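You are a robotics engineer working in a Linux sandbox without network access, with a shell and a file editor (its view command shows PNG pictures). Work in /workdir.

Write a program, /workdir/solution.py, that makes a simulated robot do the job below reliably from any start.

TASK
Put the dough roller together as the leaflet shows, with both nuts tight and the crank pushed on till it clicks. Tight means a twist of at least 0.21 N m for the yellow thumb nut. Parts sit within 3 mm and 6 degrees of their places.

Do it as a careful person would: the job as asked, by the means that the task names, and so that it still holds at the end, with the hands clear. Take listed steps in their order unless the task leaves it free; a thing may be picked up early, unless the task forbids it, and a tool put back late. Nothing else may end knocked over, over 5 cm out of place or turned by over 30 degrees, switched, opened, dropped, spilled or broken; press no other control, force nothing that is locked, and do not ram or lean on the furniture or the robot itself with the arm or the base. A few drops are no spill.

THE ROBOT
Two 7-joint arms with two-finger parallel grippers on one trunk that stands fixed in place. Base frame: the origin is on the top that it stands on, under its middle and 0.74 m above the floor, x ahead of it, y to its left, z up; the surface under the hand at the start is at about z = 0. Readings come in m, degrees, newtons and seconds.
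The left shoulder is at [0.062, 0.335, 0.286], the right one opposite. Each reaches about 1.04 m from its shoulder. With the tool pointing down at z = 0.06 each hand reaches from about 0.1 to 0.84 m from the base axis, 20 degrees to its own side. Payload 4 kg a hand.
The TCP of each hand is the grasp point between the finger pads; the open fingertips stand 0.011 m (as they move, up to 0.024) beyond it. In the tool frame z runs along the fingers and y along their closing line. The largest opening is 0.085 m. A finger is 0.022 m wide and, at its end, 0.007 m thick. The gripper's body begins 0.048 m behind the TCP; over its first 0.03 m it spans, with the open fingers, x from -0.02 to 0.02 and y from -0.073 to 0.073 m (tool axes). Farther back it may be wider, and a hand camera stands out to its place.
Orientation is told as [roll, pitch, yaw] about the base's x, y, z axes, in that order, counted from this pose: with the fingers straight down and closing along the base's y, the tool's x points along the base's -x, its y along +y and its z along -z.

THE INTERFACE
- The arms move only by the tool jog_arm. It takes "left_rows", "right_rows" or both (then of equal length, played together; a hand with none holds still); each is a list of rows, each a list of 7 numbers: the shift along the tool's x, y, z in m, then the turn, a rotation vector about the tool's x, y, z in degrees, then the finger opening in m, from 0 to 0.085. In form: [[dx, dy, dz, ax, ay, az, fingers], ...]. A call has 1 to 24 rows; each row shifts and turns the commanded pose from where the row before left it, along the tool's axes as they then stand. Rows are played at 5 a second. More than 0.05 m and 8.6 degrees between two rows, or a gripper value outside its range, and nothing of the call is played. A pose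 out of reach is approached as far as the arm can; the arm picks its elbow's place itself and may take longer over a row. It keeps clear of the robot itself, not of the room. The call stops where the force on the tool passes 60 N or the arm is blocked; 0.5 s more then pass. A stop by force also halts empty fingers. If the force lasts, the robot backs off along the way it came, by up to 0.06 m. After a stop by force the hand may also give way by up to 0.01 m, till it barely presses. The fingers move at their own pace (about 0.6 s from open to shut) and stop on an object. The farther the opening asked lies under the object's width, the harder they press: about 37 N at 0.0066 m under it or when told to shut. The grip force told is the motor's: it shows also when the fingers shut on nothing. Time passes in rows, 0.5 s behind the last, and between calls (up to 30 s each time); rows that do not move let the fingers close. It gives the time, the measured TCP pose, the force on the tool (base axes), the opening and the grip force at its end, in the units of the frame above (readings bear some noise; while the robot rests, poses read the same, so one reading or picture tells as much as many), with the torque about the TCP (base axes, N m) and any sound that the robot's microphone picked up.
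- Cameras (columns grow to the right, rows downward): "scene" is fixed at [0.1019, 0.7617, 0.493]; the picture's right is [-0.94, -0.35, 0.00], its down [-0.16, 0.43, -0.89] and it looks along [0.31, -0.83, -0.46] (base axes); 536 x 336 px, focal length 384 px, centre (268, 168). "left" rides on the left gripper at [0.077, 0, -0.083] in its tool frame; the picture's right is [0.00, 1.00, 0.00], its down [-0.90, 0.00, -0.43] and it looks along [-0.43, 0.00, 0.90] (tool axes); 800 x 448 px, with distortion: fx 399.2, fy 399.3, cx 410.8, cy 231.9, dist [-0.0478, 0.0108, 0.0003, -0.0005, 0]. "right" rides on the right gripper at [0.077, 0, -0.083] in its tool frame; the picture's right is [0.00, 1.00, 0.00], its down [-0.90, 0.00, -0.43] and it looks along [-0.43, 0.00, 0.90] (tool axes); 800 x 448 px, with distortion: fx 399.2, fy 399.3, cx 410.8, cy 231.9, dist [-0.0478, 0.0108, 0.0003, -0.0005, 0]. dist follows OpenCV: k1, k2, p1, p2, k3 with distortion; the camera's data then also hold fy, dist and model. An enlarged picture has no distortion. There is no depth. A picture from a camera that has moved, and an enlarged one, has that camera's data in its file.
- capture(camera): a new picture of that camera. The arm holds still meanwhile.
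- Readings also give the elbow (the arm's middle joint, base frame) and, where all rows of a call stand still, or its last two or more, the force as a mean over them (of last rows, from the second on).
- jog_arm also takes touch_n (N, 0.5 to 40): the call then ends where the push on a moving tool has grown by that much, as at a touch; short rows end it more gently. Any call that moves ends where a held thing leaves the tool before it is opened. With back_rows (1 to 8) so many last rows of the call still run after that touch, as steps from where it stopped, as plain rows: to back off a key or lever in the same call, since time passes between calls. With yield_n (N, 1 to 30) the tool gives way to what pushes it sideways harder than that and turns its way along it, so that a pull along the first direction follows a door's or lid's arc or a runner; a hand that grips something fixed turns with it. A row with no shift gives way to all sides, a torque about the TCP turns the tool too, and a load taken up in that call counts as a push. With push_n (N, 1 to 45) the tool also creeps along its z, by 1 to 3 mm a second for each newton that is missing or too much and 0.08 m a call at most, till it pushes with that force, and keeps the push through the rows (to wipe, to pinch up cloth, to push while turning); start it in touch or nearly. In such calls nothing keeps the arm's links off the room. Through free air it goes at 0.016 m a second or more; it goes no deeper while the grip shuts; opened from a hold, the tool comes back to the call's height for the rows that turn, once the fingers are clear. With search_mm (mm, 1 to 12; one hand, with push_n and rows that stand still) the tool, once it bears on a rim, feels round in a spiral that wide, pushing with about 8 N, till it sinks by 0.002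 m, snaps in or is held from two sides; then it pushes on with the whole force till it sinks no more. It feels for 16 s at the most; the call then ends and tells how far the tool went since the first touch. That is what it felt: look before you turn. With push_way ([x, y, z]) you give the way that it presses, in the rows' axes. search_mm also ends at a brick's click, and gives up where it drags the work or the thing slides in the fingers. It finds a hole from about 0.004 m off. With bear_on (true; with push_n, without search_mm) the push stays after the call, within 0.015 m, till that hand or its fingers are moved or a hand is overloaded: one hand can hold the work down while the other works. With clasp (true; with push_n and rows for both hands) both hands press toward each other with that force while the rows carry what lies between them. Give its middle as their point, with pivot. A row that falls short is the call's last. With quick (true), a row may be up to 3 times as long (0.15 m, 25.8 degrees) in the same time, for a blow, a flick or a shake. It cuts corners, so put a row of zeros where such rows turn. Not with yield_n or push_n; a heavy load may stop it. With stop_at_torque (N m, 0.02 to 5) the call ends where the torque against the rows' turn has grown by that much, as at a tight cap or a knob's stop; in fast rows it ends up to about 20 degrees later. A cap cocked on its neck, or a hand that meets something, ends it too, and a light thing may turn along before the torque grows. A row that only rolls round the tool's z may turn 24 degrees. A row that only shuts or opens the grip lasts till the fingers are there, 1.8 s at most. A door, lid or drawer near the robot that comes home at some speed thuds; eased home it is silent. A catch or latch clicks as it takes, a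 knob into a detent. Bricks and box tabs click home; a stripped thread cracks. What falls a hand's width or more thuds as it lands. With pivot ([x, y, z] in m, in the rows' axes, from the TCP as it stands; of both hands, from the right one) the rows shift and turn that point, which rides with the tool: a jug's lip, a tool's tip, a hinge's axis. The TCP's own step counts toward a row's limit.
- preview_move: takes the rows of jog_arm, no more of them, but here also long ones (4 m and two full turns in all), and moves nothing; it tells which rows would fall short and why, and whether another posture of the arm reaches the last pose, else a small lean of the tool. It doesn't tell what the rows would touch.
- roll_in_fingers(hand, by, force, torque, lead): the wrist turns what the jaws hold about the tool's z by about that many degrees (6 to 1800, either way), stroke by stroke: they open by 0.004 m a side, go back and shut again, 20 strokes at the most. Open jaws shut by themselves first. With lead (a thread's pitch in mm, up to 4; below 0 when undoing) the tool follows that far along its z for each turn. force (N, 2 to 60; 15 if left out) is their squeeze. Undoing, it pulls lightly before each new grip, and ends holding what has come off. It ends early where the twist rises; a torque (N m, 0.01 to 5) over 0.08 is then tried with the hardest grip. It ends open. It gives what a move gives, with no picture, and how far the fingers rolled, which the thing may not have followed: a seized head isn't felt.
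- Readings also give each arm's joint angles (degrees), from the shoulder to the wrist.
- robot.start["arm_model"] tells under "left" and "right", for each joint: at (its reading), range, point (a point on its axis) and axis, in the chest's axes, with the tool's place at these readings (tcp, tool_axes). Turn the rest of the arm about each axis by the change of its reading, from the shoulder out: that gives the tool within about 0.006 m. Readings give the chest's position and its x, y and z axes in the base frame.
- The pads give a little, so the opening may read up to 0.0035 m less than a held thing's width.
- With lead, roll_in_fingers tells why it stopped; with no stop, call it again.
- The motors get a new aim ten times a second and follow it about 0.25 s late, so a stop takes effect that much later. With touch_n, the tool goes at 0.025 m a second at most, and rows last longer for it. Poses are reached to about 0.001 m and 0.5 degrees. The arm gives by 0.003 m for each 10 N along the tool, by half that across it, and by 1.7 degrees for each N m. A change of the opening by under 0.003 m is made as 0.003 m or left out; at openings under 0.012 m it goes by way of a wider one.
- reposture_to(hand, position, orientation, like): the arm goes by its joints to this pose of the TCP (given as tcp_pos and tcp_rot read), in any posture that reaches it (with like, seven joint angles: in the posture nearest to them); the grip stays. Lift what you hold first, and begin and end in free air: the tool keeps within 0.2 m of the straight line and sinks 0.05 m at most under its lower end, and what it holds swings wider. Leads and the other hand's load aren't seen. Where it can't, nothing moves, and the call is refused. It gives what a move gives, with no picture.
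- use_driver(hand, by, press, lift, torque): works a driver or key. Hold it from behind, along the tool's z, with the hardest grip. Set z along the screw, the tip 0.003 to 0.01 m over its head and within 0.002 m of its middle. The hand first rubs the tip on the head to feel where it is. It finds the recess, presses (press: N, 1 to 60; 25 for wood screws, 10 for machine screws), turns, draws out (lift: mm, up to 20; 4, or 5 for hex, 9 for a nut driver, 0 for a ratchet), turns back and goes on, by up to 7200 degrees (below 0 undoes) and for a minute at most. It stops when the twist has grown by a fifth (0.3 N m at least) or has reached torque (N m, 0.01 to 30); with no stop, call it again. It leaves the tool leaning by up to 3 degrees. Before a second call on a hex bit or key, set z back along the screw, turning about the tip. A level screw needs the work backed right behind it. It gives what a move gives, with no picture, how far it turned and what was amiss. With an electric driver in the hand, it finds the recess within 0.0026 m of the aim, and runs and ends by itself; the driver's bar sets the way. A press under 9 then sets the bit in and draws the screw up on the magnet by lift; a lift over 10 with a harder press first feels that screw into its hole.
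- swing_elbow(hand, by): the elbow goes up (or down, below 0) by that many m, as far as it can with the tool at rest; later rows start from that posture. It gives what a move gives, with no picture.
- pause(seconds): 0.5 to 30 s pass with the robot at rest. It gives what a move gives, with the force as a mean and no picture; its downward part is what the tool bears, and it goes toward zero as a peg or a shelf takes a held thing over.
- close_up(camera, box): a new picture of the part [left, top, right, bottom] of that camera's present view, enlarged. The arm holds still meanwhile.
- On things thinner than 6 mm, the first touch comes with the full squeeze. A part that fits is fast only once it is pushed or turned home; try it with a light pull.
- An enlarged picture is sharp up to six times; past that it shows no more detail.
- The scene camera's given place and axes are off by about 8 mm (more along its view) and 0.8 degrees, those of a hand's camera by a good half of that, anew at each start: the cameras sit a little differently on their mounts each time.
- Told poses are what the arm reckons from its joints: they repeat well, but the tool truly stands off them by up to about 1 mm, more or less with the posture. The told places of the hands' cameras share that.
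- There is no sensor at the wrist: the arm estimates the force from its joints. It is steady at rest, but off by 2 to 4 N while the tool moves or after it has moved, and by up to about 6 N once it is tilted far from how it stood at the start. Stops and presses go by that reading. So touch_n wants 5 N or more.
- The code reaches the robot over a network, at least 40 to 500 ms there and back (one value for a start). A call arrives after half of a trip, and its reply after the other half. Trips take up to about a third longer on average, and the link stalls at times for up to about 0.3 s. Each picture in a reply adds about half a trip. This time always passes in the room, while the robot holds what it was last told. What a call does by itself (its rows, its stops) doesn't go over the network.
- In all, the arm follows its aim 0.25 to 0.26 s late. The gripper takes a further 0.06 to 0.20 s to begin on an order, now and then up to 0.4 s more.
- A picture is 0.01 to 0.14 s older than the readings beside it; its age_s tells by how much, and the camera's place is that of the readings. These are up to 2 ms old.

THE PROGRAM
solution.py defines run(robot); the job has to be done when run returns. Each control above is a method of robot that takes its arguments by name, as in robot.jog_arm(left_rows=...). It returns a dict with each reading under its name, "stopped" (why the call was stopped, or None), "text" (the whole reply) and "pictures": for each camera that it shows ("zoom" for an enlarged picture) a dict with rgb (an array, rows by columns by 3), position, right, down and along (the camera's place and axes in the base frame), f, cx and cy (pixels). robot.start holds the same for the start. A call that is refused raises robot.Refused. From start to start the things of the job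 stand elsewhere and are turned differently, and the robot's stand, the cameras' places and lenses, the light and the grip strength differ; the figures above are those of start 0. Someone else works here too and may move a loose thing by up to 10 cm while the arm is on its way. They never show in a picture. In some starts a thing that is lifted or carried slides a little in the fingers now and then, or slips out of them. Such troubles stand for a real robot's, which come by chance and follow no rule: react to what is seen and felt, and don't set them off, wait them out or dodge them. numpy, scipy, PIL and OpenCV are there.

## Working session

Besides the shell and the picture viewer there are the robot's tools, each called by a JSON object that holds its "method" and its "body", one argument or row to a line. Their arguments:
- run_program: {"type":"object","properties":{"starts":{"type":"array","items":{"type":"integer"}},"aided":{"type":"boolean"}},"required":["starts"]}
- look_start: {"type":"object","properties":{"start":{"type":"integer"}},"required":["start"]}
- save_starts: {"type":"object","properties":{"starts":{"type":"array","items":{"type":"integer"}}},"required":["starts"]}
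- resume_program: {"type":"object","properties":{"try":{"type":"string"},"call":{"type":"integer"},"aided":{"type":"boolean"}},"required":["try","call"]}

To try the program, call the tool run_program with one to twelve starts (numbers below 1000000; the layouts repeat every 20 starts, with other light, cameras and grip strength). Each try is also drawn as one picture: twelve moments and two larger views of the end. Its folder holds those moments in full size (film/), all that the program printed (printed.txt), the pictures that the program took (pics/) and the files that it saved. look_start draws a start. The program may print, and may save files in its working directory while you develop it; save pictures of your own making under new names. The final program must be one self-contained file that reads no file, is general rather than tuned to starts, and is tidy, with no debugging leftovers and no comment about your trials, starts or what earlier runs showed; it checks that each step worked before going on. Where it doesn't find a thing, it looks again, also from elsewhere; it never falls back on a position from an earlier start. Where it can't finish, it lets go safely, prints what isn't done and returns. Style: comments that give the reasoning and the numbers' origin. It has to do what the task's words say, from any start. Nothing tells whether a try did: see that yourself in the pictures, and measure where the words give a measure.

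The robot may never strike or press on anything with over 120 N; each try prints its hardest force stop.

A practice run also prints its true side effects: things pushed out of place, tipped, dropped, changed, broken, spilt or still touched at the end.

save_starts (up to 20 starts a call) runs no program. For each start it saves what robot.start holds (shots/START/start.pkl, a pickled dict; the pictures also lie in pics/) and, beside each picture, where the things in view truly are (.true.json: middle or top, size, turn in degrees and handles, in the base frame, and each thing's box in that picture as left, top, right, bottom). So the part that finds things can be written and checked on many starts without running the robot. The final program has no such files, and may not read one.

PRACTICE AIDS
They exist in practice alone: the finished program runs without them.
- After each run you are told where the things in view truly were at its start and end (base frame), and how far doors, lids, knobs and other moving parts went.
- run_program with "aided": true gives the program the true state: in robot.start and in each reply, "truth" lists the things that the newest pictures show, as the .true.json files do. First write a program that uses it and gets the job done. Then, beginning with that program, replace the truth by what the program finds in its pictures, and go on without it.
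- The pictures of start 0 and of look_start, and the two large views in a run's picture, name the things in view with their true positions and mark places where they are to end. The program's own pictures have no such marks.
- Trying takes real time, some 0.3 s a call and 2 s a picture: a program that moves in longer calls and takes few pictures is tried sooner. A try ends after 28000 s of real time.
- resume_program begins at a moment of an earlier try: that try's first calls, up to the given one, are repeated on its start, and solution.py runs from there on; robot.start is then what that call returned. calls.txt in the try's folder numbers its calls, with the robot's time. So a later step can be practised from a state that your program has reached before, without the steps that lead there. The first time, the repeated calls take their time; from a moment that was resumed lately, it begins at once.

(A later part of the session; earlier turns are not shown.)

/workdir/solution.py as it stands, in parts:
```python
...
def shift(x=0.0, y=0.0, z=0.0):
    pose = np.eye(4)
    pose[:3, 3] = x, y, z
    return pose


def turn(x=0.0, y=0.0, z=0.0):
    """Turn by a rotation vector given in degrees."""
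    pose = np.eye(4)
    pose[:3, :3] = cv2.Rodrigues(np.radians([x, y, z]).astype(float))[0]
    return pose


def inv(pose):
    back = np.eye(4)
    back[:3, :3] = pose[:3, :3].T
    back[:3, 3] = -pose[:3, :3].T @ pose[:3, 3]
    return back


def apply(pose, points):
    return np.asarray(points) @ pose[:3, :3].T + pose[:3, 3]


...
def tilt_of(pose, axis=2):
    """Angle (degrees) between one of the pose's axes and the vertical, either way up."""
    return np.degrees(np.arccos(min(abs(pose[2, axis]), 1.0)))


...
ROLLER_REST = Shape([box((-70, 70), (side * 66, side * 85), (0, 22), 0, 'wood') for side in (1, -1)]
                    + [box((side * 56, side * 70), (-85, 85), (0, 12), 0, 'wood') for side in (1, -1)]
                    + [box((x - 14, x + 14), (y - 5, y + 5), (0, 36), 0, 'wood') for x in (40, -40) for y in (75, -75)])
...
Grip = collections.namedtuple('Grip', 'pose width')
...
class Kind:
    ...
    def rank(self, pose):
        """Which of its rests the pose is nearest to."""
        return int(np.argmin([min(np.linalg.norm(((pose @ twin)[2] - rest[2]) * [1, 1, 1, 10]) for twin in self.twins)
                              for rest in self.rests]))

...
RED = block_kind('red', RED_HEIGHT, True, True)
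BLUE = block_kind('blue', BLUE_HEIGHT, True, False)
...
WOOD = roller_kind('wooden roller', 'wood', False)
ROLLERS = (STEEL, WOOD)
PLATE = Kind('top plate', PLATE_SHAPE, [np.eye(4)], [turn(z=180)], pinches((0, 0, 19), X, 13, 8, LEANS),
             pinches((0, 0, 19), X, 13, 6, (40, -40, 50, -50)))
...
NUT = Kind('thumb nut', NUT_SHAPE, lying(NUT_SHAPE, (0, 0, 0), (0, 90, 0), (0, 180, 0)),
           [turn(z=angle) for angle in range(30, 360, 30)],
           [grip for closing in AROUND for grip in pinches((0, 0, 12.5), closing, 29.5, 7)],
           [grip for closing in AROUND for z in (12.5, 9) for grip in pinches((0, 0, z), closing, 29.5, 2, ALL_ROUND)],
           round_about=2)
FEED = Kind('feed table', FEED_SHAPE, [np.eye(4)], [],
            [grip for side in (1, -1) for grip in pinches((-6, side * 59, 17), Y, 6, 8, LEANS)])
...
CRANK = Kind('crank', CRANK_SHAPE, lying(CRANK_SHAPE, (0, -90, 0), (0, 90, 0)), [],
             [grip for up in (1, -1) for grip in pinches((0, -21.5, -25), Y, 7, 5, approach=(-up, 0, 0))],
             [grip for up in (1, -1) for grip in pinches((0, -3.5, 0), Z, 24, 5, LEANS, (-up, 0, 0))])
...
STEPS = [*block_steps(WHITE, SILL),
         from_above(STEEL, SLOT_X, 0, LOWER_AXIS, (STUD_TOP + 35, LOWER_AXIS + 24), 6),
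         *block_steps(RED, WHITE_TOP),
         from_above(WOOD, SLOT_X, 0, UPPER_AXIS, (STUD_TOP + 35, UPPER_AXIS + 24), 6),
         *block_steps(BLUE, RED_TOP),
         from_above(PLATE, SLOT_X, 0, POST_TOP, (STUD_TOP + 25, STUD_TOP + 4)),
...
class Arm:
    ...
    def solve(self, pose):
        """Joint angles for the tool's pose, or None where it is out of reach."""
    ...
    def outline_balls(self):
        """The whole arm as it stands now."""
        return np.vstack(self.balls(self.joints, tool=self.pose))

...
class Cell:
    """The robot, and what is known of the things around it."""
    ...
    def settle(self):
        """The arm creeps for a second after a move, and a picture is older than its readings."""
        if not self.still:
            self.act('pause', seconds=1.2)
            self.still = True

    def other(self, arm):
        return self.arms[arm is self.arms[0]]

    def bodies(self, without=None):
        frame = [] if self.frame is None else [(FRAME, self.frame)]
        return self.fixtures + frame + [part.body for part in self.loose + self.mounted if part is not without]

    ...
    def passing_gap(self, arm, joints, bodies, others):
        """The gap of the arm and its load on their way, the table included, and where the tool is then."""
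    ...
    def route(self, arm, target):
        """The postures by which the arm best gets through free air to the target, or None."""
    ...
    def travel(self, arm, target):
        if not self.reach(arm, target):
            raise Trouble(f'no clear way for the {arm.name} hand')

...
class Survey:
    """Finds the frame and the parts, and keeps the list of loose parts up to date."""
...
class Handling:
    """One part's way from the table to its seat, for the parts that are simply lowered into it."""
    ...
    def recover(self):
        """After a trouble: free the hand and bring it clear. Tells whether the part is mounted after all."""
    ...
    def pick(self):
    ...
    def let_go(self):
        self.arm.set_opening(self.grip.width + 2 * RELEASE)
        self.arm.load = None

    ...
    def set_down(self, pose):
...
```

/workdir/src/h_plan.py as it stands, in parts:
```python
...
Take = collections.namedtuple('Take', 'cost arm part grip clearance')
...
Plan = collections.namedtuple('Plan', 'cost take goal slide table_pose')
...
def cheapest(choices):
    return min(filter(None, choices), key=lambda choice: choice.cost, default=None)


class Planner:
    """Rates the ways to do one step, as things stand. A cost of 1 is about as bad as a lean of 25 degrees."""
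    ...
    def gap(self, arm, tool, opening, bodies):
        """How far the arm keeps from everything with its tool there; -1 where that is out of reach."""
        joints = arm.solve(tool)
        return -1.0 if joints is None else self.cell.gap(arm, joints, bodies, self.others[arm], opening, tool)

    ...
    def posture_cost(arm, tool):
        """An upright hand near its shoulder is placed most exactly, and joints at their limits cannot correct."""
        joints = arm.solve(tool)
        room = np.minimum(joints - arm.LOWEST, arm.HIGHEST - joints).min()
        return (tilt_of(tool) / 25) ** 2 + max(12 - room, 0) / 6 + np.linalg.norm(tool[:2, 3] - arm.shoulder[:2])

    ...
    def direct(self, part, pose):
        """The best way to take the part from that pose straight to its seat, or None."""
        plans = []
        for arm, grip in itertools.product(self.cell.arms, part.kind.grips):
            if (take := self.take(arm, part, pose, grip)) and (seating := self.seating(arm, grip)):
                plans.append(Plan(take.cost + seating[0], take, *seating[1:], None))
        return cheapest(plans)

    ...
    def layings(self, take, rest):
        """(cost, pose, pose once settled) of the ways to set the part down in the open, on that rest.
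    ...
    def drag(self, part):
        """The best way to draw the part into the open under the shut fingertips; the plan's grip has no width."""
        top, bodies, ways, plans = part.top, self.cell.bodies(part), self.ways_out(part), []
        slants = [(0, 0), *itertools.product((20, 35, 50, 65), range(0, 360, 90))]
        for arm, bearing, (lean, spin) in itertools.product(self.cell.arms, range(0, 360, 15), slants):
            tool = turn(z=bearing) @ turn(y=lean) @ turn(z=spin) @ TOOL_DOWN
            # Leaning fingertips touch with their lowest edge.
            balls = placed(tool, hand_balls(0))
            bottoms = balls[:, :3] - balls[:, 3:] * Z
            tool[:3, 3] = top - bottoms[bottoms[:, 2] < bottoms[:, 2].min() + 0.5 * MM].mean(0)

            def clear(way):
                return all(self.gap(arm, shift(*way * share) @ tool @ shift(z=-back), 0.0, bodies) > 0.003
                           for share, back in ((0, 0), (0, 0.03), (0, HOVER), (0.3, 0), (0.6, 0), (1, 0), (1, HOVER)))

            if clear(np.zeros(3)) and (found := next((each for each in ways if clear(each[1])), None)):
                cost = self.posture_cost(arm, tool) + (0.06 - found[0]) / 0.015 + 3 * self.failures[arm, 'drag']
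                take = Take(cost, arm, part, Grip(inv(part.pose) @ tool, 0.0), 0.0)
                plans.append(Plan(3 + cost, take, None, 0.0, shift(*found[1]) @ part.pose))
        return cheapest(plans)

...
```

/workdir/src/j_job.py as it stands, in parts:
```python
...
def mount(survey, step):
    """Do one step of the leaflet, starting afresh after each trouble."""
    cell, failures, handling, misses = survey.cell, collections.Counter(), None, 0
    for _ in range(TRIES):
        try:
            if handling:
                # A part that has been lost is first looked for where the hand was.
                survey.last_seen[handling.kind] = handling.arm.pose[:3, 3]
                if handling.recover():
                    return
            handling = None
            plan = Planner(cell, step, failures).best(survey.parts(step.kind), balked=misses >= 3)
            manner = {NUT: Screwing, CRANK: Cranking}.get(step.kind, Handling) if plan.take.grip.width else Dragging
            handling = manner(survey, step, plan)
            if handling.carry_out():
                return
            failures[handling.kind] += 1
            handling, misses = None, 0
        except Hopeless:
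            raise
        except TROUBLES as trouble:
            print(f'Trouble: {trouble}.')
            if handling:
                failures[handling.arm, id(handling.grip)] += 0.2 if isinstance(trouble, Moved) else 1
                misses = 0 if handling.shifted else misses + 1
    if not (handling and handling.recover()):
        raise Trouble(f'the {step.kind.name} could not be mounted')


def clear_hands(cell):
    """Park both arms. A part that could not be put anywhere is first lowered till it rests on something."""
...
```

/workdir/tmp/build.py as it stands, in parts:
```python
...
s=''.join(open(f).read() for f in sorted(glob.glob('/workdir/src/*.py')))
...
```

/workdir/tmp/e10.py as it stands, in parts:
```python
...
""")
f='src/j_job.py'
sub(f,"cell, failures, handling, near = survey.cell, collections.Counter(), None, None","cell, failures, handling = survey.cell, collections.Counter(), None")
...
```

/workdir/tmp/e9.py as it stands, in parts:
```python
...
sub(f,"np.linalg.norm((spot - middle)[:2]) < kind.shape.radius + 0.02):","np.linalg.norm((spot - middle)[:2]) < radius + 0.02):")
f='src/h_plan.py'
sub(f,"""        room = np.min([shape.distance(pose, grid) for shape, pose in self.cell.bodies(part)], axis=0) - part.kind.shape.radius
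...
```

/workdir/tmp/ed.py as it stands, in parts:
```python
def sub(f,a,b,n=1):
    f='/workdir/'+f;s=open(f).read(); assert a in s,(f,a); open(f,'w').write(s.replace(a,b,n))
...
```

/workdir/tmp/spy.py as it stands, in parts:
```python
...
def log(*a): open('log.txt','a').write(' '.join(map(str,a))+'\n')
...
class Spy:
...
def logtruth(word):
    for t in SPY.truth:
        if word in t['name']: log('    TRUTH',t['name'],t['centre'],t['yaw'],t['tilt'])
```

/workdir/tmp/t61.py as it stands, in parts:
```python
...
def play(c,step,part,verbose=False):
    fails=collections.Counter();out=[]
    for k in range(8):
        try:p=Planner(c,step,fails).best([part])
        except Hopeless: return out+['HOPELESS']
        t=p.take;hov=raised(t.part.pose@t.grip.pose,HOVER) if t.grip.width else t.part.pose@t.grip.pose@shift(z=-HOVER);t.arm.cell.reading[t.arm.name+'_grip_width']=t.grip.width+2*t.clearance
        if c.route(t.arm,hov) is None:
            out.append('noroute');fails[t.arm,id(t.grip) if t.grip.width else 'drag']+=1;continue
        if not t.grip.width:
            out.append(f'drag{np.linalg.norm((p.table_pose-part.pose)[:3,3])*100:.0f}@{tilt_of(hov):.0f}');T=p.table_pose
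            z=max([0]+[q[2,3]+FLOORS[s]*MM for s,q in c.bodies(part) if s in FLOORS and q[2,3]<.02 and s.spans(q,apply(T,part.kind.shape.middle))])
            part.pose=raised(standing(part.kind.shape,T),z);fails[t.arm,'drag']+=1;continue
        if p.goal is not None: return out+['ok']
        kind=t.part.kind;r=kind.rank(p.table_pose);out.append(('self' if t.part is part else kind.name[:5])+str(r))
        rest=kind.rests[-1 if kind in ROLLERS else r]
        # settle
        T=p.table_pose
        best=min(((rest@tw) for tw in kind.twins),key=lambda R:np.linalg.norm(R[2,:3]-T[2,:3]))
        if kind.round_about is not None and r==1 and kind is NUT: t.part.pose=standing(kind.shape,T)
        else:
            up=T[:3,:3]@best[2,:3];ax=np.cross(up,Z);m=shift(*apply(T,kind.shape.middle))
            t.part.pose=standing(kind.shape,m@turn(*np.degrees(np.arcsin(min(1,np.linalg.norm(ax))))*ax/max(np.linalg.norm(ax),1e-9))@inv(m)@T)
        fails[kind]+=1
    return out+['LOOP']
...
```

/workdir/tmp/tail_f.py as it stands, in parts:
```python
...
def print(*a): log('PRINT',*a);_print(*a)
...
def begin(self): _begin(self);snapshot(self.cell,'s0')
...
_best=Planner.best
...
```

```bash
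cd /workdir/tmp && python3 - <<'E'
from ed import *
sub('src/h_plan.py','''                cost = self.posture_cost(arm, tool) + (0.06 - found[0]) / 0.015 + 3 * self.failures[arm, 'drag']
                take = Take(cost, arm, part, Grip(inv(part.pose) @ tool, 0.0), 0.0)
                plans.append(Plan(3 + cost, take, None, 0.0, shift(*found[1]) @ part.pose))
''','''                cost = self.posture_cost(arm, tool) + (0.06 - found[0]) / 0.015 + self.failures[arm]
                take = Take(cost, arm, part, Grip(inv(part.pose) @ tool, 0.0), 0.0)
                plans.append(Plan(3 + cost + 5 * self.failures[part.kind], take, None, 0.0,
                                  shift(*found[1]) @ part.pose))
''')
sub('src/j_job.py','''                failures[handling.arm, id(handling.grip)] += 0.2 if isinstance(trouble, Moved) else 1
''','''                for culprit in (handling.arm, (handling.arm, id(handling.grip))):
                    failures[culprit] += 0.2 if isinstance(trouble, Moved) else 1
''')
E
cd .. && sed -i "s/fails\[t.arm,'drag'\]+=1/fails[t.part.kind]+=1/; s/fails\[t.arm,id(t.grip) if t.grip.width else 'drag'\]+=1/fails[t.arm,id(t.grip)]+=1;fails[t.arm]+=1/" tmp/t61.py && cat > tmp/tail_i.py <<'E'

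# practice only: put parts down in awkward places, and see whether they are got back into a mounting grip
class Got(Exception): pass
TEST=dict(on=False,other=None)
_approach=Handling.approach
def approach(self):
    if TEST['on']: raise Got(self)
    _approach(self)
Handling.approach=approach
_best2=Planner.best
def best(self,parts,balked=False):
    if TEST['other'] is not None: parts=[p for p in parts if np.linalg.norm((p.middle-TEST['other'])[:2])>.015]
    t0=_time.process_time();plan=_best(self,parts,balked);t=plan.take
    log('PLAN',t.part.kind.name,t.arm.name,round(plan.cost,1),t.part.middle*1000,'rank',t.part.kind.rank(t.part.pose),'tilt',round(tilt_of(t.part.pose@t.grip.pose)),('DRAG',(plan.table_pose-t.part.pose)[:2,3]*1000) if not t.grip.width else 'table' if plan.goal is None else '','balked' if balked else '',f'{_time.process_time()-t0:.0f}s');return plan
Planner.best=best
def target(cell,where,rng):
    rest=[p for s,p in cell.fixtures if s is ROLLER_REST][0]
    if where=='stand': return apply(rest,[rng.uniform(-.05,.05),rng.choice([-1,1])*rng.uniform(.03,.06),.008])
    if where=='foot': return apply(cell.frame,[rng.choice([.062,-.045]),rng.uniform(-.07,.07),.014])
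    if where=='edge': return apply(cell.frame,[rng.choice([.088,-.088]),rng.uniform(-.08,.08),.014] if rng.random()<.5 else [rng.uniform(-.05,.06),rng.choice([-.1,.1]),.014])
    kind={'feed':FEED,'plate':PLATE}[where];p=[q for q in cell.loose if q.kind is kind][0]
    return apply(p.pose,[rng.uniform(-.015,.015),rng.choice([-1,1])*(.06 if kind is PLATE else .02),.007])
def trial(survey,kind,where,rng):
    cell=survey.cell;step=[s for s in STEPS if s.kind is kind][-1]
    parts=survey.parts(kind);TEST['other']=None
    plan=cheapest(Planner(cell,step,collections.Counter()).direct(p,p.pose) for p in parts)
    if plan is None: log('SKIP',kind.name);return
    h=Handling(survey,step,plan);home=h.part.pose;arm=h.arm
    try: h.pick()
    except Trouble as t:
        log('SKIP',kind.name,t);h.recover();return
    others=[p.middle for p in cell.loose if p.kind is kind]
    for z in (.03,.06,.09,.12,.16,.2):
        done=False
        for _ in range(25):
            spot=target(cell,where,rng)
            pose=turn(z=rng.uniform(0,360))@turn(x=rng.choice([0,0,35,-35]) if kind.shape.radius<.04 else 0)@turn(y=rng.choice([0,0,35,-35]) if kind.shape.radius<.04 else 0)
            pose=shift(*(spot+[0,0,z+kind.shape.half[2]]-apply(pose,kind.shape.middle)))@pose@(turn(y=-90) if kind is CRANK else np.eye(4))
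            tool=pose@inv(arm.held);J=arm.solve(tool)
            if J is not None and tool[2,2]<-.5 and cell.gap(arm,J,cell.bodies(),cell.other(arm).outline_balls(),h.grip.width+.01)>.006 and cell.passing_gap(arm,J,cell.bodies(),cell.other(arm).outline_balls())[0]>.006 and cell.route(arm,tool) is not None: done=True;break
        if done: break
    if not done: log('SKIP no pose',kind.name,where);h.set_down(home);return
    try: cell.travel(arm,tool)
    except Trouble as t: log('REAL SLIP',t);cell.settle()
    h.let_go();log('DROP',kind.name,where,spot*1000,'from',z)
    survey.upset.add(kind);survey.last_seen[kind]=arm.pose[:3,3]
    TEST['other']=others[0] if others else None;TEST['on']=True
    try: mount(survey,step)
    except Got as got:
        h=got.args[0];log('GOT',kind.name,where);TEST['on']=False;h.set_down(home if Planner(cell,step,collections.Counter()).take(h.arm,h.part,home,h.grip) else min(Planner(cell,step,collections.Counter()).layings(h.plan.take,kind.rests[-1 if kind in ROLLERS else 0]),key=lambda l:l[0])[1])
    except Trouble as t: log('GOT NOT',kind.name,where,t);logtruth(kind.name[:4]);TEST['lost'].add(kind)
    TEST['on']=False;TEST['other']=None
def run(robot):
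    try:
        cell=Cell(Spy(robot));survey=Survey(cell);survey.begin();TEST['lost']=set()
        rng=np.random.default_rng(int(abs(robot.start['left_tcp_pos'][0])*1e5))
        for step in STEPS[:3]: mount(survey,step)
        todo=[(RED,'stand'),(BLUE,'edge'),(NUT,'stand'),(RED,'foot'),(BLUE,'feed'),(NUT,'foot'),(BLUE,'stand'),(NUT,'plate'),(RED,'edge'),(CRANK,'edge'),(WOOD,'edge'),(PLATE,'edge'),(CRANK,'stand')]
        for k in rng.permutation(len(todo))[:7]:
            kind,where=todo[k]
            if kind not in TEST['lost']:
                try: trial(survey,kind,where,rng)
                except Trouble as t: log('GOT trial trouble',t);TEST['lost'].add(kind);clear_hands(cell)
        clear_hands(cell)
    except Exception: log(traceback.format_exc());print('CRASH')
E
python3 tmp/build.py tmp/spy.py tmp/tail_f.py tmp/tail_i.py && python3 -c "
import ast;ast.parse(open('solution.py').read())" && (python3 tmp/t49.py 0 > tmp/o1.txt 2>&1 & python3 tmp/t49.py 1 > tmp/o2.txt 2>&1; wait; cat tmp/o1.txt tmp/o2.txt)
```

```text
110 2 5 1 1 5 1 2 3 1 1 1 1 2
113 2 5 1 1 1 1 3 5 1 1 1 1 2
115 3 12T 2 1 4 1 2 3 1 1 2T 1 2
117 2 7 4 1 5 1 2 5 1 1 3T 1 2
119 2 3 1 1 4 1 1 2 1 1 3 1 3T
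121 2 5 1 1 2 1 2 3 1 1 4T 1 2
123 2 4T 4 1 1 1 1 4 3 1 2T 1 2
125 4 3 1 1 1 1 2 6 1 3T 3T 1 2
127 2 4 2 1 1 2 2 7T 1 2T 4T 1 2
129 3 2 5 3 5 1 2 1 1 1 1 1 2
112 2 2 1 1 3 1 2 2 3 1 2T 1 2
114 2 3 1 1 2 1 2 2 2 2 4 1 2
116 2 2 2 1 1 1 2 2 1 1 4 3 2
118 2 2 2 1 1 1 9 3T 1 1 1 1 2
120 2 2 1 1 1 1 2 2 2 1 1 1 2
122 3 4 1 1 1 1 2 2 1 1 2T 1 2
124 4 4T 2 1 1 1 2 2 1 1 2T 1 2
126 4 3T 2 1 5 1 1 4 1 1 1 1 2
128 2 2 1 1 4 1 2 2 1 1 4 1 2
```

{"method": "run_program", "body": {
  "starts": [120,121,122,123],
  "aided": true
}}

```text
start 120: the program ran to its end; ended at 1736 s after 738 calls; force stops 0; side effects: none; picture: runs/035_start120/film.png
truly, at the start (base frame, m): white bearing block middle [0.478, 0.048, 0.013], turned 60.0 degrees; red bearing block middle [0.195, 0.188, 0.021], turned -136.0 degrees; red bearing block middle [0.42, -0.23, 0.021], turned -102.0 degrees; blue bearing block middle [0.274, 0.334, 0.015], turned 27.0 degrees; blue bearing block middle [0.419, -0.515, 0.015], turned 158.0 degrees; steel roller middle [0.403, 0.21, 0.034], turned 13.0 degrees; wooden roller middle [0.478, 0.242, 0.034], turned 13.0 degrees; top plate middle [0.298, -0.367, 0.015], turned 10.0 degrees; feed table middle [0.469, -0.094, 0.013], turned -115.0 degrees; crank middle [0.556, -0.252, 0.012], turned -9.0 degrees; yellow thumb nut middle [0.491, -0.495, 0.009], turned 108.0 degrees; yellow thumb nut middle [0.48, -0.222, 0.009], turned -86.0 degrees; dough roller frame middle [0.315, -0.04, 0.084], turned -90.0 degrees; leaflet middle [0.648, 0.027, 0.133], turned -89.0 degrees; roller rest middle [0.439, 0.233, 0.018], turned -77.0 degrees
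truly, at the end (base frame, m): white bearing block middle [0.335, 0.035, 0.063], turned 90.0 degrees; white bearing block middle [0.335, -0.115, 0.063], turned 90.0 degrees; red bearing block middle [0.195, 0.188, 0.021], turned -136.0 degrees; red bearing block middle [0.137, 0.039, 0.021], turned 90.0 degrees; blue bearing block middle [0.274, 0.334, 0.015], turned 27.0 degrees; blue bearing block middle [0.421, 0.441, 0.015], turned -30.0 degrees; steel roller middle [0.334, -0.056, 0.076], turned 1.0 degrees; wooden roller middle [0.478, 0.242, 0.034], turned 13.0 degrees; top plate middle [0.298, -0.367, 0.015], turned 10.0 degrees; feed table middle [0.469, -0.094, 0.013], turned -115.0 degrees; crank middle [0.556, -0.252, 0.012], turned -9.0 degrees; yellow thumb nut middle [0.491, -0.495, 0.009], turned 108.0 degrees; yellow thumb nut middle [0.48, -0.221, 0.009], turned -77.0 degrees

start 121: the program ran to its end; ended at 4194 s after 1824 calls; force stops 0; side effects: none; picture: runs/035_start121/film.png
truly, at the start (base frame, m): white bearing block middle [0.069, 0.148, 0.013], turned 88.0 degrees; white bearing block middle [0.273, -0.437, 0.013], turned -46.0 degrees; red bearing block middle [0.084, 0.215, 0.021], turned -107.0 degrees; red bearing block middle [0.441, -0.478, 0.021], turned -37.0 degrees; blue bearing block middle [0.228, 0.09, 0.015], turned -125.0 degrees; blue bearing block middle [0.252, -0.342, 0.015], turned -51.0 degrees; steel roller middle [0.323, 0.127, 0.034], turned 6.0 degrees; wooden roller middle [0.401, 0.15, 0.034], turned 6.0 degrees; top plate middle [0.418, -0.329, 0.015], turned -6.0 degrees; feed table middle [0.133, -0.113, 0.013], turned -131.0 degrees; crank middle [0.544, -0.492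, 0.012], turned -3.0 degrees; yellow thumb nut middle [0.463, -0.155, 0.009], turned -12.0 degrees; leaflet middle [0.624, -0.125, 0.133], turned -90.0 degrees; dough roller frame middle [0.315, -0.14, 0.084], turned -90.0 degrees; roller rest middle [0.361, 0.146, 0.018], turned -84.0 degrees
truly, at the end (base frame, m): white bearing block middle [0.335, -0.065, 0.063], turned 90.0 degrees; white bearing block middle [0.336, -0.214, 0.063], turned -90.0 degrees; red bearing block middle [0.084, 0.215, 0.021], turned -107.0 degrees; red bearing block middle [0.359, 0.34, 0.021], turned -149.0 degrees; blue bearing block middle [0.228, 0.091, 0.015], turned 55.0 degrees; blue bearing block middle [0.252, -0.342, 0.015], turned -51.0 degrees; steel roller middle [0.335, -0.155, 0.076], turned 1.0 degrees; wooden roller middle [0.401, 0.15, 0.034], turned 7.0 degrees; top plate middle [0.418, -0.329, 0.015], turned -6.0 degrees; feed table middle [0.133, -0.113, 0.013], turned -131.0 degrees; crank middle [0.336, 0.11, 0.03], turned -179.0 degrees; yellow thumb nut middle [0.135, -0.486, 0.009], turned 31.0 degrees; yellow thumb nut middle [0.464, -0.156, 0.009], turned -47.0 degrees
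Trouble: the right hand stopped short: stopped in row 5 (right hand): the held thing left the tool; the commanded pose is now the measured one.
Trouble: the right hand stopped short: stopped in row 7 (right hand): the held thing left the tool; the commanded pose is now the measured one.
Trouble: the right arm stopped on its way: stopped (right hand): the held thing left the tool; the commanded pose is now the measured one.

start 122: the program ran to its end; ended at 6518 s after 2534 calls; force stops 0; side effects: roller nut on the floor; picture: runs/035_start122/film.png
truly, at the start (base frame, m): white bearing block middle [0.197, 0.353, 0.013], turned -118.0 degrees; white bearing block middle [0.358, -0.37, 0.013], turned 36.0 degrees; red bearing block middle [0.3, 0.311, 0.021], turned -100.0 degrees; red bearing block middle [0.46, -0.419, 0.021], turned 117.0 degrees; blue bearing block middle [0.165, 0.204, 0.015], turned 148.0 degrees; blue bearing block middle [0.453, -0.063, 0.015], turned 124.0 degrees; steel roller middle [0.389, 0.282, 0.034], turned 10.0 degrees; wooden roller middle [0.465, 0.31, 0.034], turned 10.0 degrees; top plate middle [0.309, -0.188, 0.015], turned -110.0 degrees; feed table middle [0.46, 0.077, 0.013], turned 96.0 degrees; crank middle [0.518, -0.279, 0.012], turned 27.0 degrees; yellow thumb nut middle [0.191, 0.049, 0.009], turned -69.0 degrees; yellow thumb nut middle [0.077, -0.206, 0.009], turned 169.0 degrees; leaflet middle [0.644, 0.06, 0.133], turned -90.0 degrees; roller rest middle [0.426, 0.303, 0.018], turned -80.0 degrees; dough roller frame middle [0.315, 0.06, 0.084], turned -90.0 degrees
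truly, at the end (base frame, m): white bearing block middle [0.335, -0.015, 0.063], turned 90.0 degrees; red bearing block middle [0.421, -0.38, 0.021], turned 150.0 degrees; red bearing block middle [0.256, 0.32, 0.012], turned -92.0 degrees; blue bearing block middle [0.165, 0.204, 0.015], turned 148.0 degrees; blue bearing block middle [0.515, 0.161, 0.018], turned -128.0 degrees; steel roller middle [0.335, 0.044, 0.076], turned 2.0 degrees; wooden roller middle [0.465, 0.31, 0.034], turned 10.0 degrees; top plate middle [0.31, -0.19, 0.015], turned -110.0 degrees; feed table middle [0.462, 0.008, 0.013], turned 122.0 degrees; crank middle [0.518, -0.279, 0.012], turned 27.0 degrees; yellow thumb nut middle [0.077, -0.206, 0.009], turned 169.0 degrees; roller rest middle [0.426, 0.303, 0.018], turned -80.0 degrees
Trouble: the white block is not between the fingers as meant.
Trouble: the left hand stopped short: stopped in row 5 (left hand): the held thing left the tool; the commanded pose is now the measured one.
Trouble: the top plate lies otherwise than it seemed.
Trouble: the top plate lies otherwise than it seemed.
Trouble: the fingers met something beside the top plate.
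Trouble: the feed table lies otherwise than it seemed.
Trouble: the top plate lies otherwise than it seemed.
Trouble: the left hand stopped short: stopped in row 7 (left hand): the held thing left the tool; the commanded pose is now the measured one.

start 123: the program ran to its end; ended at 1765 s after 842 calls; force stops 0; side effects: roller crank is still touched; picture: runs/035_start123/film.png
truly, at the start (base frame, m): white bearing block middle [0.121, 0.106, 0.013], turned 128.0 degrees; white bearing block middle [0.091, -0.053, 0.013], turned -40.0 degrees; red bearing block middle [0.047, 0.12, 0.021], turned -46.0 degrees; red bearing block middle [0.064, -0.119, 0.021], turned -24.0 degrees; blue bearing block middle [0.168, 0.31, 0.015], turned 25.0 degrees; blue bearing block middle [0.191, -0.046, 0.015], turned 174.0 degrees; steel roller middle [0.27, 0.396, 0.034], turned -24.0 degrees; wooden roller middle [0.349, 0.377, 0.034], turned -24.0 degrees; top plate middle [0.26, -0.349, 0.015], turned 7.0 degrees; feed table middle [0.397, -0.082, 0.013], turned -91.0 degrees; crank middle [0.513, -0.188, 0.012], turned -16.0 degrees; yellow thumb nut middle [0.254, -0.133, 0.009], turned 13.0 degrees; yellow thumb nut middle [0.286, -0.035, 0.009], turned -128.0 degrees; roller rest middle [0.313, 0.393, 0.018], turned -114.0 degrees; dough roller frame middle [0.265, 0.11, 0.084], turned -90.0 degrees; leaflet middle [0.559, 0.148, 0.133], turned -90.0 degrees
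truly, at the end (base frame, m): white bearing block middle [0.284, 0.035, 0.063], turned -90.0 degrees; red bearing block middle [0.047, 0.12, 0.021], turned -46.0 degrees; blue bearing block middle [0.168, 0.31, 0.015], turned 25.0 degrees; blue bearing block middle [0.2, 0.58, 0.015], turned -60.0 degrees; steel roller middle [0.285, 0.095, 0.076], turned -180.0 degrees; wooden roller middle [0.349, 0.377, 0.034], turned 156.0 degrees; top plate middle [0.142, 0.206, 0.06], turned -37.0 degrees; feed table middle [0.378, -0.194, 0.013], turned -92.0 degrees; crank middle [0.447, 0.101, 0.093], turned -130.0 degrees; yellow thumb nut middle [0.18, -0.112, 0.009], turned 10.0 degrees; yellow thumb nut middle [0.286, -0.035, 0.009], turned -128.0 degrees; leaflet middle [0.561, 0.148, 0.133], turned -90.0 degrees; dough roller frame middle [0.265, 0.11, 0.084], turned -90.0 degrees; roller rest middle [0.313, 0.393, 0.018], turned -114.0 degrees
Trouble: the top plate lies otherwise than it seemed.
Trouble: the top plate lies otherwise than it seemed.
Trouble: the top plate lies otherwise than it seemed.
Trouble: the top plate lies otherwise than it seemed.
Trouble: the top plate lies otherwise than it seemed.
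Trouble: the top plate lies otherwise than it seemed.
Trouble: the top plate lies otherwise than it seemed.
Trouble: the top plate lies otherwise than it seemed.
Trouble: the top plate lies otherwise than it seemed.
Trouble: the top plate lies otherwise than it seemed.
Trouble: the top plate lies otherwise than it seemed.
Trouble: the top plate lies otherwise than it seemed.
CRASH
```

```bash
cd /workdir && cp bak/final_034.py solution.py && for s in 120 121 122 123; do echo "=== $s"; grep -E '^(PLAN|PRINT|EXAMINE|DROP|GOT|SKIP|REAL)' runs/035_start$s/log.txt | sed -E "s/array//g; s/ +/ /g; s/([0-9])\.[0-9]+([] ])/\1\2/g; s/Trouble: //; s/stopped[ a-z0-9]* \(.*/SLIP/" | tail -n +4 | uniq -c | sed -E 's/^ +1 //; s/^ +//' | cut -c1-105 | grep -v '^EXAMINE' ; done; tail -n 14 runs/035_start123/log.txt | cut -c1-200
```

```text
=== 120
SKIP blue block the blue block lies otherwise than it seemed
DROP red block stand [427 201 8. ] from 0.03
PLAN red block right 9 [411 264 19 ] rank 2 tilt 45 table 4s
PLAN red block right 0 [ 480 -340 21 ] rank 0 tilt 0 0s
GOT red block stand
DROP blue block stand [434 197 8. ] from 0.03
PLAN blue block left 3 [430 194 22] rank 0 tilt 10 0s
GOT blue block stand
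DROP red block foot [269 -43 14. ] from 0.06
PLAN red block right 5 [281 -50 35 ] rank 0 tilt 0 ('DRAG', ([-100., 0.])) 3s
PLAN red block left 12 [191 -71 11 ] rank 2 tilt 15 table 0s
PLAN red block left 1 [ 178 -236 21 ] rank 0 tilt 0 0s
GOT red block foot
DROP thumb nut stand [396 264 8. ] from 0.03
PLAN thumb nut left 2 [395 264 17. ] rank 0 tilt 0 1s
GOT thumb nut stand
DROP thumb nut foot [376 -42 14. ] from 0.09
PLAN thumb nut right 13 [441 -53 14] rank 1 tilt 15 table 2s
PLAN thumb nut right 0 [ 381 -491 9. ] rank 0 tilt 0 0s
GOT thumb nut foot
DROP thumb nut plate [ 359 -367 7. ] from 0.03
PLAN thumb nut left 27 [ 430 -325 9. ] rank 2 tilt 30 table 13s
PLAN thumb nut right 10 [ 256 -239 14] rank 1 tilt 30 table 2s
PLAN thumb nut right 0 [475 51 9. ] rank 0 tilt 0 1s
GOT thumb nut plate
=== 121
DROP red block stand [351 102 8. ] from 0.03
PLAN red block right 11 [309 119 19 ] rank 2 tilt 30 table 2s
PLAN red block right 0 [200 215 21 ] rank 0 tilt 0 0s
PRINT the right hand stopped short: SLIP
PLAN red block right 8 [190 240 11 ] rank 2 tilt 45 table 3s
PLAN red block right 1 [ 359 -559 21 ] rank 0 tilt 10 0s
GOT red block stand
DROP thumb nut stand [333 189 8. ] from 0.03
PLAN thumb nut right 5 [337 191 17. ] rank 0 tilt 0 table 8s
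PLAN thumb nut right 0 [ 339 -579 9. ] rank 0 tilt 0 1s
GOT thumb nut stand
DROP red block foot [269 -84 14. ] from 0.09
PLAN red block left 15 [210 -46 11 ] rank 2 tilt 15 table 0s
PLAN red block left 1 [ 159 -236 21 ] rank 0 tilt 10 0s
GOT red block foot
DROP blue block edge [ 402 -159 14. ] from 0.03
PLAN blue block right 12 [ 423 -106 11 ] rank 2 tilt 15 table 2s
PLAN blue block right 0 [200 208 14] rank 0 tilt 0 0s
PRINT the right hand stopped short: SLIP
PLAN blue block right 12 [198 251 11 ] rank 2 tilt 15 table 1s
PRINT the right arm stopped on its way: SLIP
PLAN blue block right 11 [318 306 18. ] rank 1 tilt 15 table 2s
PLAN blue block right 0 [176 140 14] rank 0 tilt 0 0s
GOT blue block edge
DROP crank stand [362 105 8. ] from 0.03
2 EXAMINE crank [336 112 12] -> blue block [228 91 14] 0 145
GOT NOT crank stand the crank is nowhere to be seen
DROP thumb nut plate [161 -87 7. ] from 0.03
PLAN thumb nut left 3 [152 -98 15. ] rank 0 tilt 0 0s
GOT thumb nut plate
SKIP top plate the top plate lies otherwise than it seemed
=== 122
PLAN white block right 3 [205 360 13 ] rank 0 tilt 10 0s
PLAN steel roller left 0 [388 279 33 ] rank 0 tilt 0 0s
DROP red block edge [266 159 14. ] from 0.06
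PLAN red block left 1 [302 311 21 ] rank 0 tilt 15 table 14s
PLAN red block left 0 [320 519 21 ] rank 0 tilt 0 0s
GOT red block edge
DROP red block stand [408 252 8. ] from 0.03
PLAN red block left 9 [391 310 26. ] rank 1 tilt 45 table 3s
PRINT the left hand stopped short: SLIP
PLAN red block right 10 [392 311 26. ] rank 1 tilt 30 table 4s
PLAN red block right 0 [ 420 -379 21 ] rank 0 tilt 0 0s
GOT red block stand
DROP blue block stand [399 253 8. ] from 0.03
PLAN blue block left 11 [385 262 26. ] rank 1 tilt 15 table 2s
PLAN blue block left 0 [403 495 14] rank 0 tilt 0 0s
GOT blue block stand
GOT trial trouble the left arm stopped on its way: SLIP
REAL SLIP the right arm stopped on its way: SLIP
DROP thumb nut stand [382 329 8. ] from 0.03
GOT NOT thumb nut stand the thumb nut is nowhere to be seen
DROP top plate edge [403 64 14. ] from 0.09
PLAN top plate left 8 [413 43 17] rank 0 tilt 0 ('DRAG', ([ 0., -30.])) 4s
PLAN top plate left 1 [448 36 17] rank 0 tilt 0 0s
PRINT the top plate lies otherwise than it seemed.
PLAN top plate left 2 [448 42 17] rank 0 tilt 10 0s
PRINT the top plate lies otherwise than it seemed.
PLAN top plate left 3 [451 47 17] rank 0 tilt 0 0s
PRINT the fingers met something beside the top plate.
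PLAN top plate right 13 [450 47 17] rank 0 tilt 0 ('DRAG', ([ 0., -100.])) balked 5s
PLAN feed table left 0 [460 66 13. ] rank 0 tilt 0 table 8s
PRINT the feed table lies otherwise than it seemed.
PLAN top plate right 3 [455 -17 17] rank 0 tilt 0 0s
PRINT the top plate lies otherwise than it seemed.
PLAN top plate left 3 [458 -12 17] rank 0 tilt 0 0s
PRINT the left hand stopped short: SLIP
PLAN top plate left 3 [459 -12 17] rank 0 tilt 10 balked 3s
GOT top plate edge
=== 123
PLAN steel roller left 3 [271 399 33 ] rank 0 tilt 10 0s
DROP red block stand [299 451 8. ] from 0.03
PLAN red block left 3 [300 455 29 ] rank 0 tilt 0 table 4s
PLAN red block left 0 [359 579 21 ] rank 0 tilt 0 0s
GOT red block stand
SKIP thumb nut the thumb nut lies otherwise than it seemed
DROP wooden roller edge [351 97 14. ] from 0.09
PLAN wooden roller left 0 [385 89 27] rank 0 tilt 8 0s
GOT wooden roller edge
DROP blue block stand [289 456 8. ] from 0.03
PLAN blue block left 4 [278 457 22] rank 0 tilt 10 0s
GOT blue block stand
DROP top plate edge [175 188 14. ] from 0.09
PLAN top plate left 0 [ 392 -104 17] rank 0 tilt 0 0s
PRINT the top plate lies otherwise than it seemed.
PLAN top plate right 0 [399 -56 17] rank 0 tilt 0 0s
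PRINT the top plate lies otherwise than it seemed.
PLAN top plate left 1 [ 392 -110 17] rank 0 tilt 10 0s
PRINT the top plate lies otherwise than it seemed.
PLAN top plate right 4 [398 -89 17] rank 0 tilt 0 ('DRAG', ([-23.29, -86])) balked 6s
PLAN top plate left 1 [ 383 -124 17] rank 0 tilt 10 0s
PRINT the top plate lies otherwise than it seemed.
PLAN top plate right 1 [ 383 -113 17] rank 0 tilt 10 0s
PRINT the top plate lies otherwise than it seemed.
PLAN top plate right 0 [ 375 -175 17] rank 0 tilt 0 0s
PRINT the top plate lies otherwise than it seemed.
PLAN top plate right 9 [ 377 -123 17] rank 0 tilt 0 ('DRAG', ([ 0., -60.])) balked 7s
PLAN top plate right 1 [ 383 -167 17] rank 0 tilt 10 0s
PRINT the top plate lies otherwise than it seemed.
PLAN top plate right 1 [ 383 -160 17] rank 0 tilt 10 0s
PRINT the top plate lies otherwise than it seemed.
PLAN top plate right 1 [ 381 -219 17] rank 0 tilt 0 0s
PRINT the top plate lies otherwise than it seemed.
PLAN top plate left 14 [ 375 -220 17] rank 0 tilt 0 ('DRAG', ([ 7.76, 28])) balked 5s
PLAN top plate left 0 [ 383. -171 17] rank 0 tilt 0 0s
PRINT the top plate lies otherwise than it seemed.
PLAN top plate right 1 [ 383 -161 17] rank 0 tilt 10 0s
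PRINT the top plate lies otherwise than it seemed.
PLAN top plate left 1 [ 376 -178 17] rank 0 tilt 10 0s
PRINT the top plate lies otherwise than it seemed.
PLAN top plate left 19 [ 377 -161 17] rank 0 tilt 0 ('DRAG', ([-15. , -25])) balked 6s
GOT NOT top plate edge the top plate could not be mounted
DROP crank edge [351 71 14. ] from 0.03
PLAN crank left 3 [448 101 12] rank 1 tilt 0 0s
GOT crank edge
PRINT CRASH
<run_path>.Got: <<run_path>.Cranking object at 0x7f0bb56c2900>

During handling of the above exception, another exception occurred:

Traceback (most recent call last):
  File "solution.py", line 2527, in run
    try: trial(survey,kind,where,rng)
         ~~~~~^^^^^^^^^^^^^^^^^^^^^^^
  File "solution.py", line 2515, in trial
    h=got.args[0];log('GOT',kind.name,where);TEST['on']=False;h.set_down(home if Planner(cell,step,collections.Counter()).take(h.arm,h.part,home,h.grip) else min(Planner(cell,step,collections.Counter(
                                                                                                                                                              ~~~^^^^^^^^^^^^^^^^^^^^^^^^^^^^^^^^^^^^^^^
ValueError: min() iterable argument is empty

PRINT CRASH
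```

```bash
cd /workdir && for s in 120 121 122 123; do echo $s $(grep -c '^DROP' runs/035_start$s/log.txt) $(grep -E '^GOT' runs/035_start$s/log.txt | grep -v -c -E 'NOT|trial'); done; grep -n -A400 "DROP crank stand" runs/035_start121/log.txt | grep -E "close_up|capture|EXAMINE|GOT|new \[\(" | head -24 | sed -E "s/array//g; s/ +/ /g" | cut -c1-170; echo; grep -A300 "DROP top plate" runs/035_start123/log.txt | grep -E "notice|EXAMINE|PLAN|TRUTH" | sed -E "s/array//g; s/ +/ /g; s/([0-9])\.[0-9]+([] ])/\1\2/g" | grep -v "lost \[\] new \[\] shifted \[\]" | head -16 | cut -c1-260
```

```text
120 6 6
121 6 5
122 5 4
123 5 4
775- #751 capture {'camera': 'left'}
776- notice 1.6s ['crank:0.51', 'woode:0.66', 'thumb:0.80', 'red b:0.82', 'blue :0.88'] lost [] new [('crank', ([336.21, 112.58, 12.07]), 0)] shifted []
778- #754 close_up {'camera': 'left', 'box': [159, 110, 647, 383]}
780- #757 close_up {'camera': 'left', 'box': [159, 111, 646, 384]}
782- #760 close_up {'camera': 'left', 'box': [162, 109, 650, 382]}
783-EXAMINE crank [336.21 112.58 12.07] -> blue block [228.07 91.63 14.55] 0 145
786- #763 capture {'camera': 'left'}
787- notice 1.2s ['woode:0.66', 'thumb:0.82', 'red b:0.82', 'blue :0.87'] lost [] new [('crank', ([336.09, 112.49, 12.07]), 0)] shifted []
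789- #766 close_up {'camera': 'left', 'box': [158, 110, 646, 383]}
791- #769 close_up {'camera': 'left', 'box': [158, 112, 647, 385]}
793- #772 close_up {'camera': 'left', 'box': [162, 110, 650, 383]}
794-EXAMINE crank [336.09 112.49 12.07] -> blue block [228.08 91.6 14.55] 0 145
797- #775 capture {'camera': 'left'}
804- #782 capture {'camera': 'right'}
811- #789 capture {'camera': 'left'}
815- #793 capture {'camera': 'left'}
822- #800 capture {'camera': 'right'}
829- #807 capture {'camera': 'left'}
832- #810 capture {'camera': 'left'}
838- #816 capture {'camera': 'right'}
841- #819 capture {'camera': 'right'}
847- #825 capture {'camera': 'left'}
853- #831 capture {'camera': 'right'}
858- #836 capture {'camera': 'left'}

 notice 1.6s ['top p:0.48', 'blue :0.83', 'thumb:0.80'] lost [] new [('top plate', ([125.46, 214.83, 17]), 0)] shifted [('blue block', ([1.68, 3.96, 0. ]))]
EXAMINE top plate [125 214 17] -> blue block [199 579 14] 0 30
 TRUTH top plate [0.142, 0.206, 0] -37 33
 notice 2.8s ['blue :0.83', 'thumb:0.85'] lost [] new [('top plate', ([120.66, 207.51, 17]), 0)] shifted []
EXAMINE top plate [120 207 17] -> blue block [199 579 14] 0 30
 TRUTH top plate [0.142, 0.206, 0] -37 33
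 notice 1.9s ['red b:0.86', 'blue :0.76'] lost [] new [('top plate', ([185.28, 205.31, 17]), 0)] shifted []
EXAMINE top plate [185 205 17] -> blue block [199 579 14] 0 30
 TRUTH top plate [0.142, 0.206, 0] -37 33
 notice 1.0s ['red b:0.88', 'feed :0.80', 'blue :0.83', 'thumb:0.73', 'thumb:0.78', 'woode:0.63'] lost [] new [] shifted [('wooden roller', ([2.67, 3.01, 0. ]))]
 notice 1.7s ['red b:0.87', 'feed :0.55', 'thumb:0.84'] lost [] new [('top plate', ([155. , 192.93, 17]), 0)] shifted []
EXAMINE top plate [155. 192 17] -> blue block [199 579 14] 0 30
 TRUTH top plate [0.142, 0.206, 0] -37 33
 notice 2.2s ['blue :0.83', 'thumb:0.80'] lost [] new [('top plate', ([152.18, 191.67, 17]), 0)] shifted []
EXAMINE top plate [152 191 17] -> blue block [199 579 14] 0 30
 TRUTH top plate [0.142, 0.206, 0] -37 33
```

```bash
cd /workdir && python3 - <<'E'
import glob,os,re,cv2,numpy as np
def pics(d):
    return sorted(glob.glob(d+'/pics/*.png'),key=lambda f:int(os.path.basename(f).split('_')[0]))
def after(d,marker,n):
    L=open(d+'/log.txt').read().split('\n');k=[i for i,l in enumerate(L) if l.startswith(marker)][0]
    cnt=sum(1 for l in L[:k] if re.match(r'  #\d+ (capture|close_up)',l))
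    P=[p for p in pics(d) if not os.path.basename(p).startswith('000')]
    return P[cnt:cnt+n]
rows=[]
for d,m in (('runs/035_start121','DROP crank stand'),('runs/035_start123','DROP top plate'),('runs/035_start122','DROP top plate')):
    fs=after(d,m,4);print(fs);rows.append(np.hstack([cv2.resize(cv2.imread(f),(440,246),interpolation=cv2.INTER_AREA) for f in fs]))
cv2.imwrite('tmp/a.png',np.vstack(rows))
E
```

```text
['runs/035_start121/pics/812_left.png', 'runs/035_start121/pics/815_zoom.png', 'runs/035_start121/pics/818_zoom.png', 'runs/035_start121/pics/821_zoom.png']
['runs/035_start123/pics/448_left.png', 'runs/035_start123/pics/452_zoom.png', 'runs/035_start123/pics/455_zoom.png', 'runs/035_start123/pics/458_zoom.png']
['runs/035_start122/pics/2436_left.png', 'runs/035_start122/pics/2442_right.png', 'runs/035_start122/pics/2448_left.png', 'runs/035_start122/pics/2454_right.png']
```

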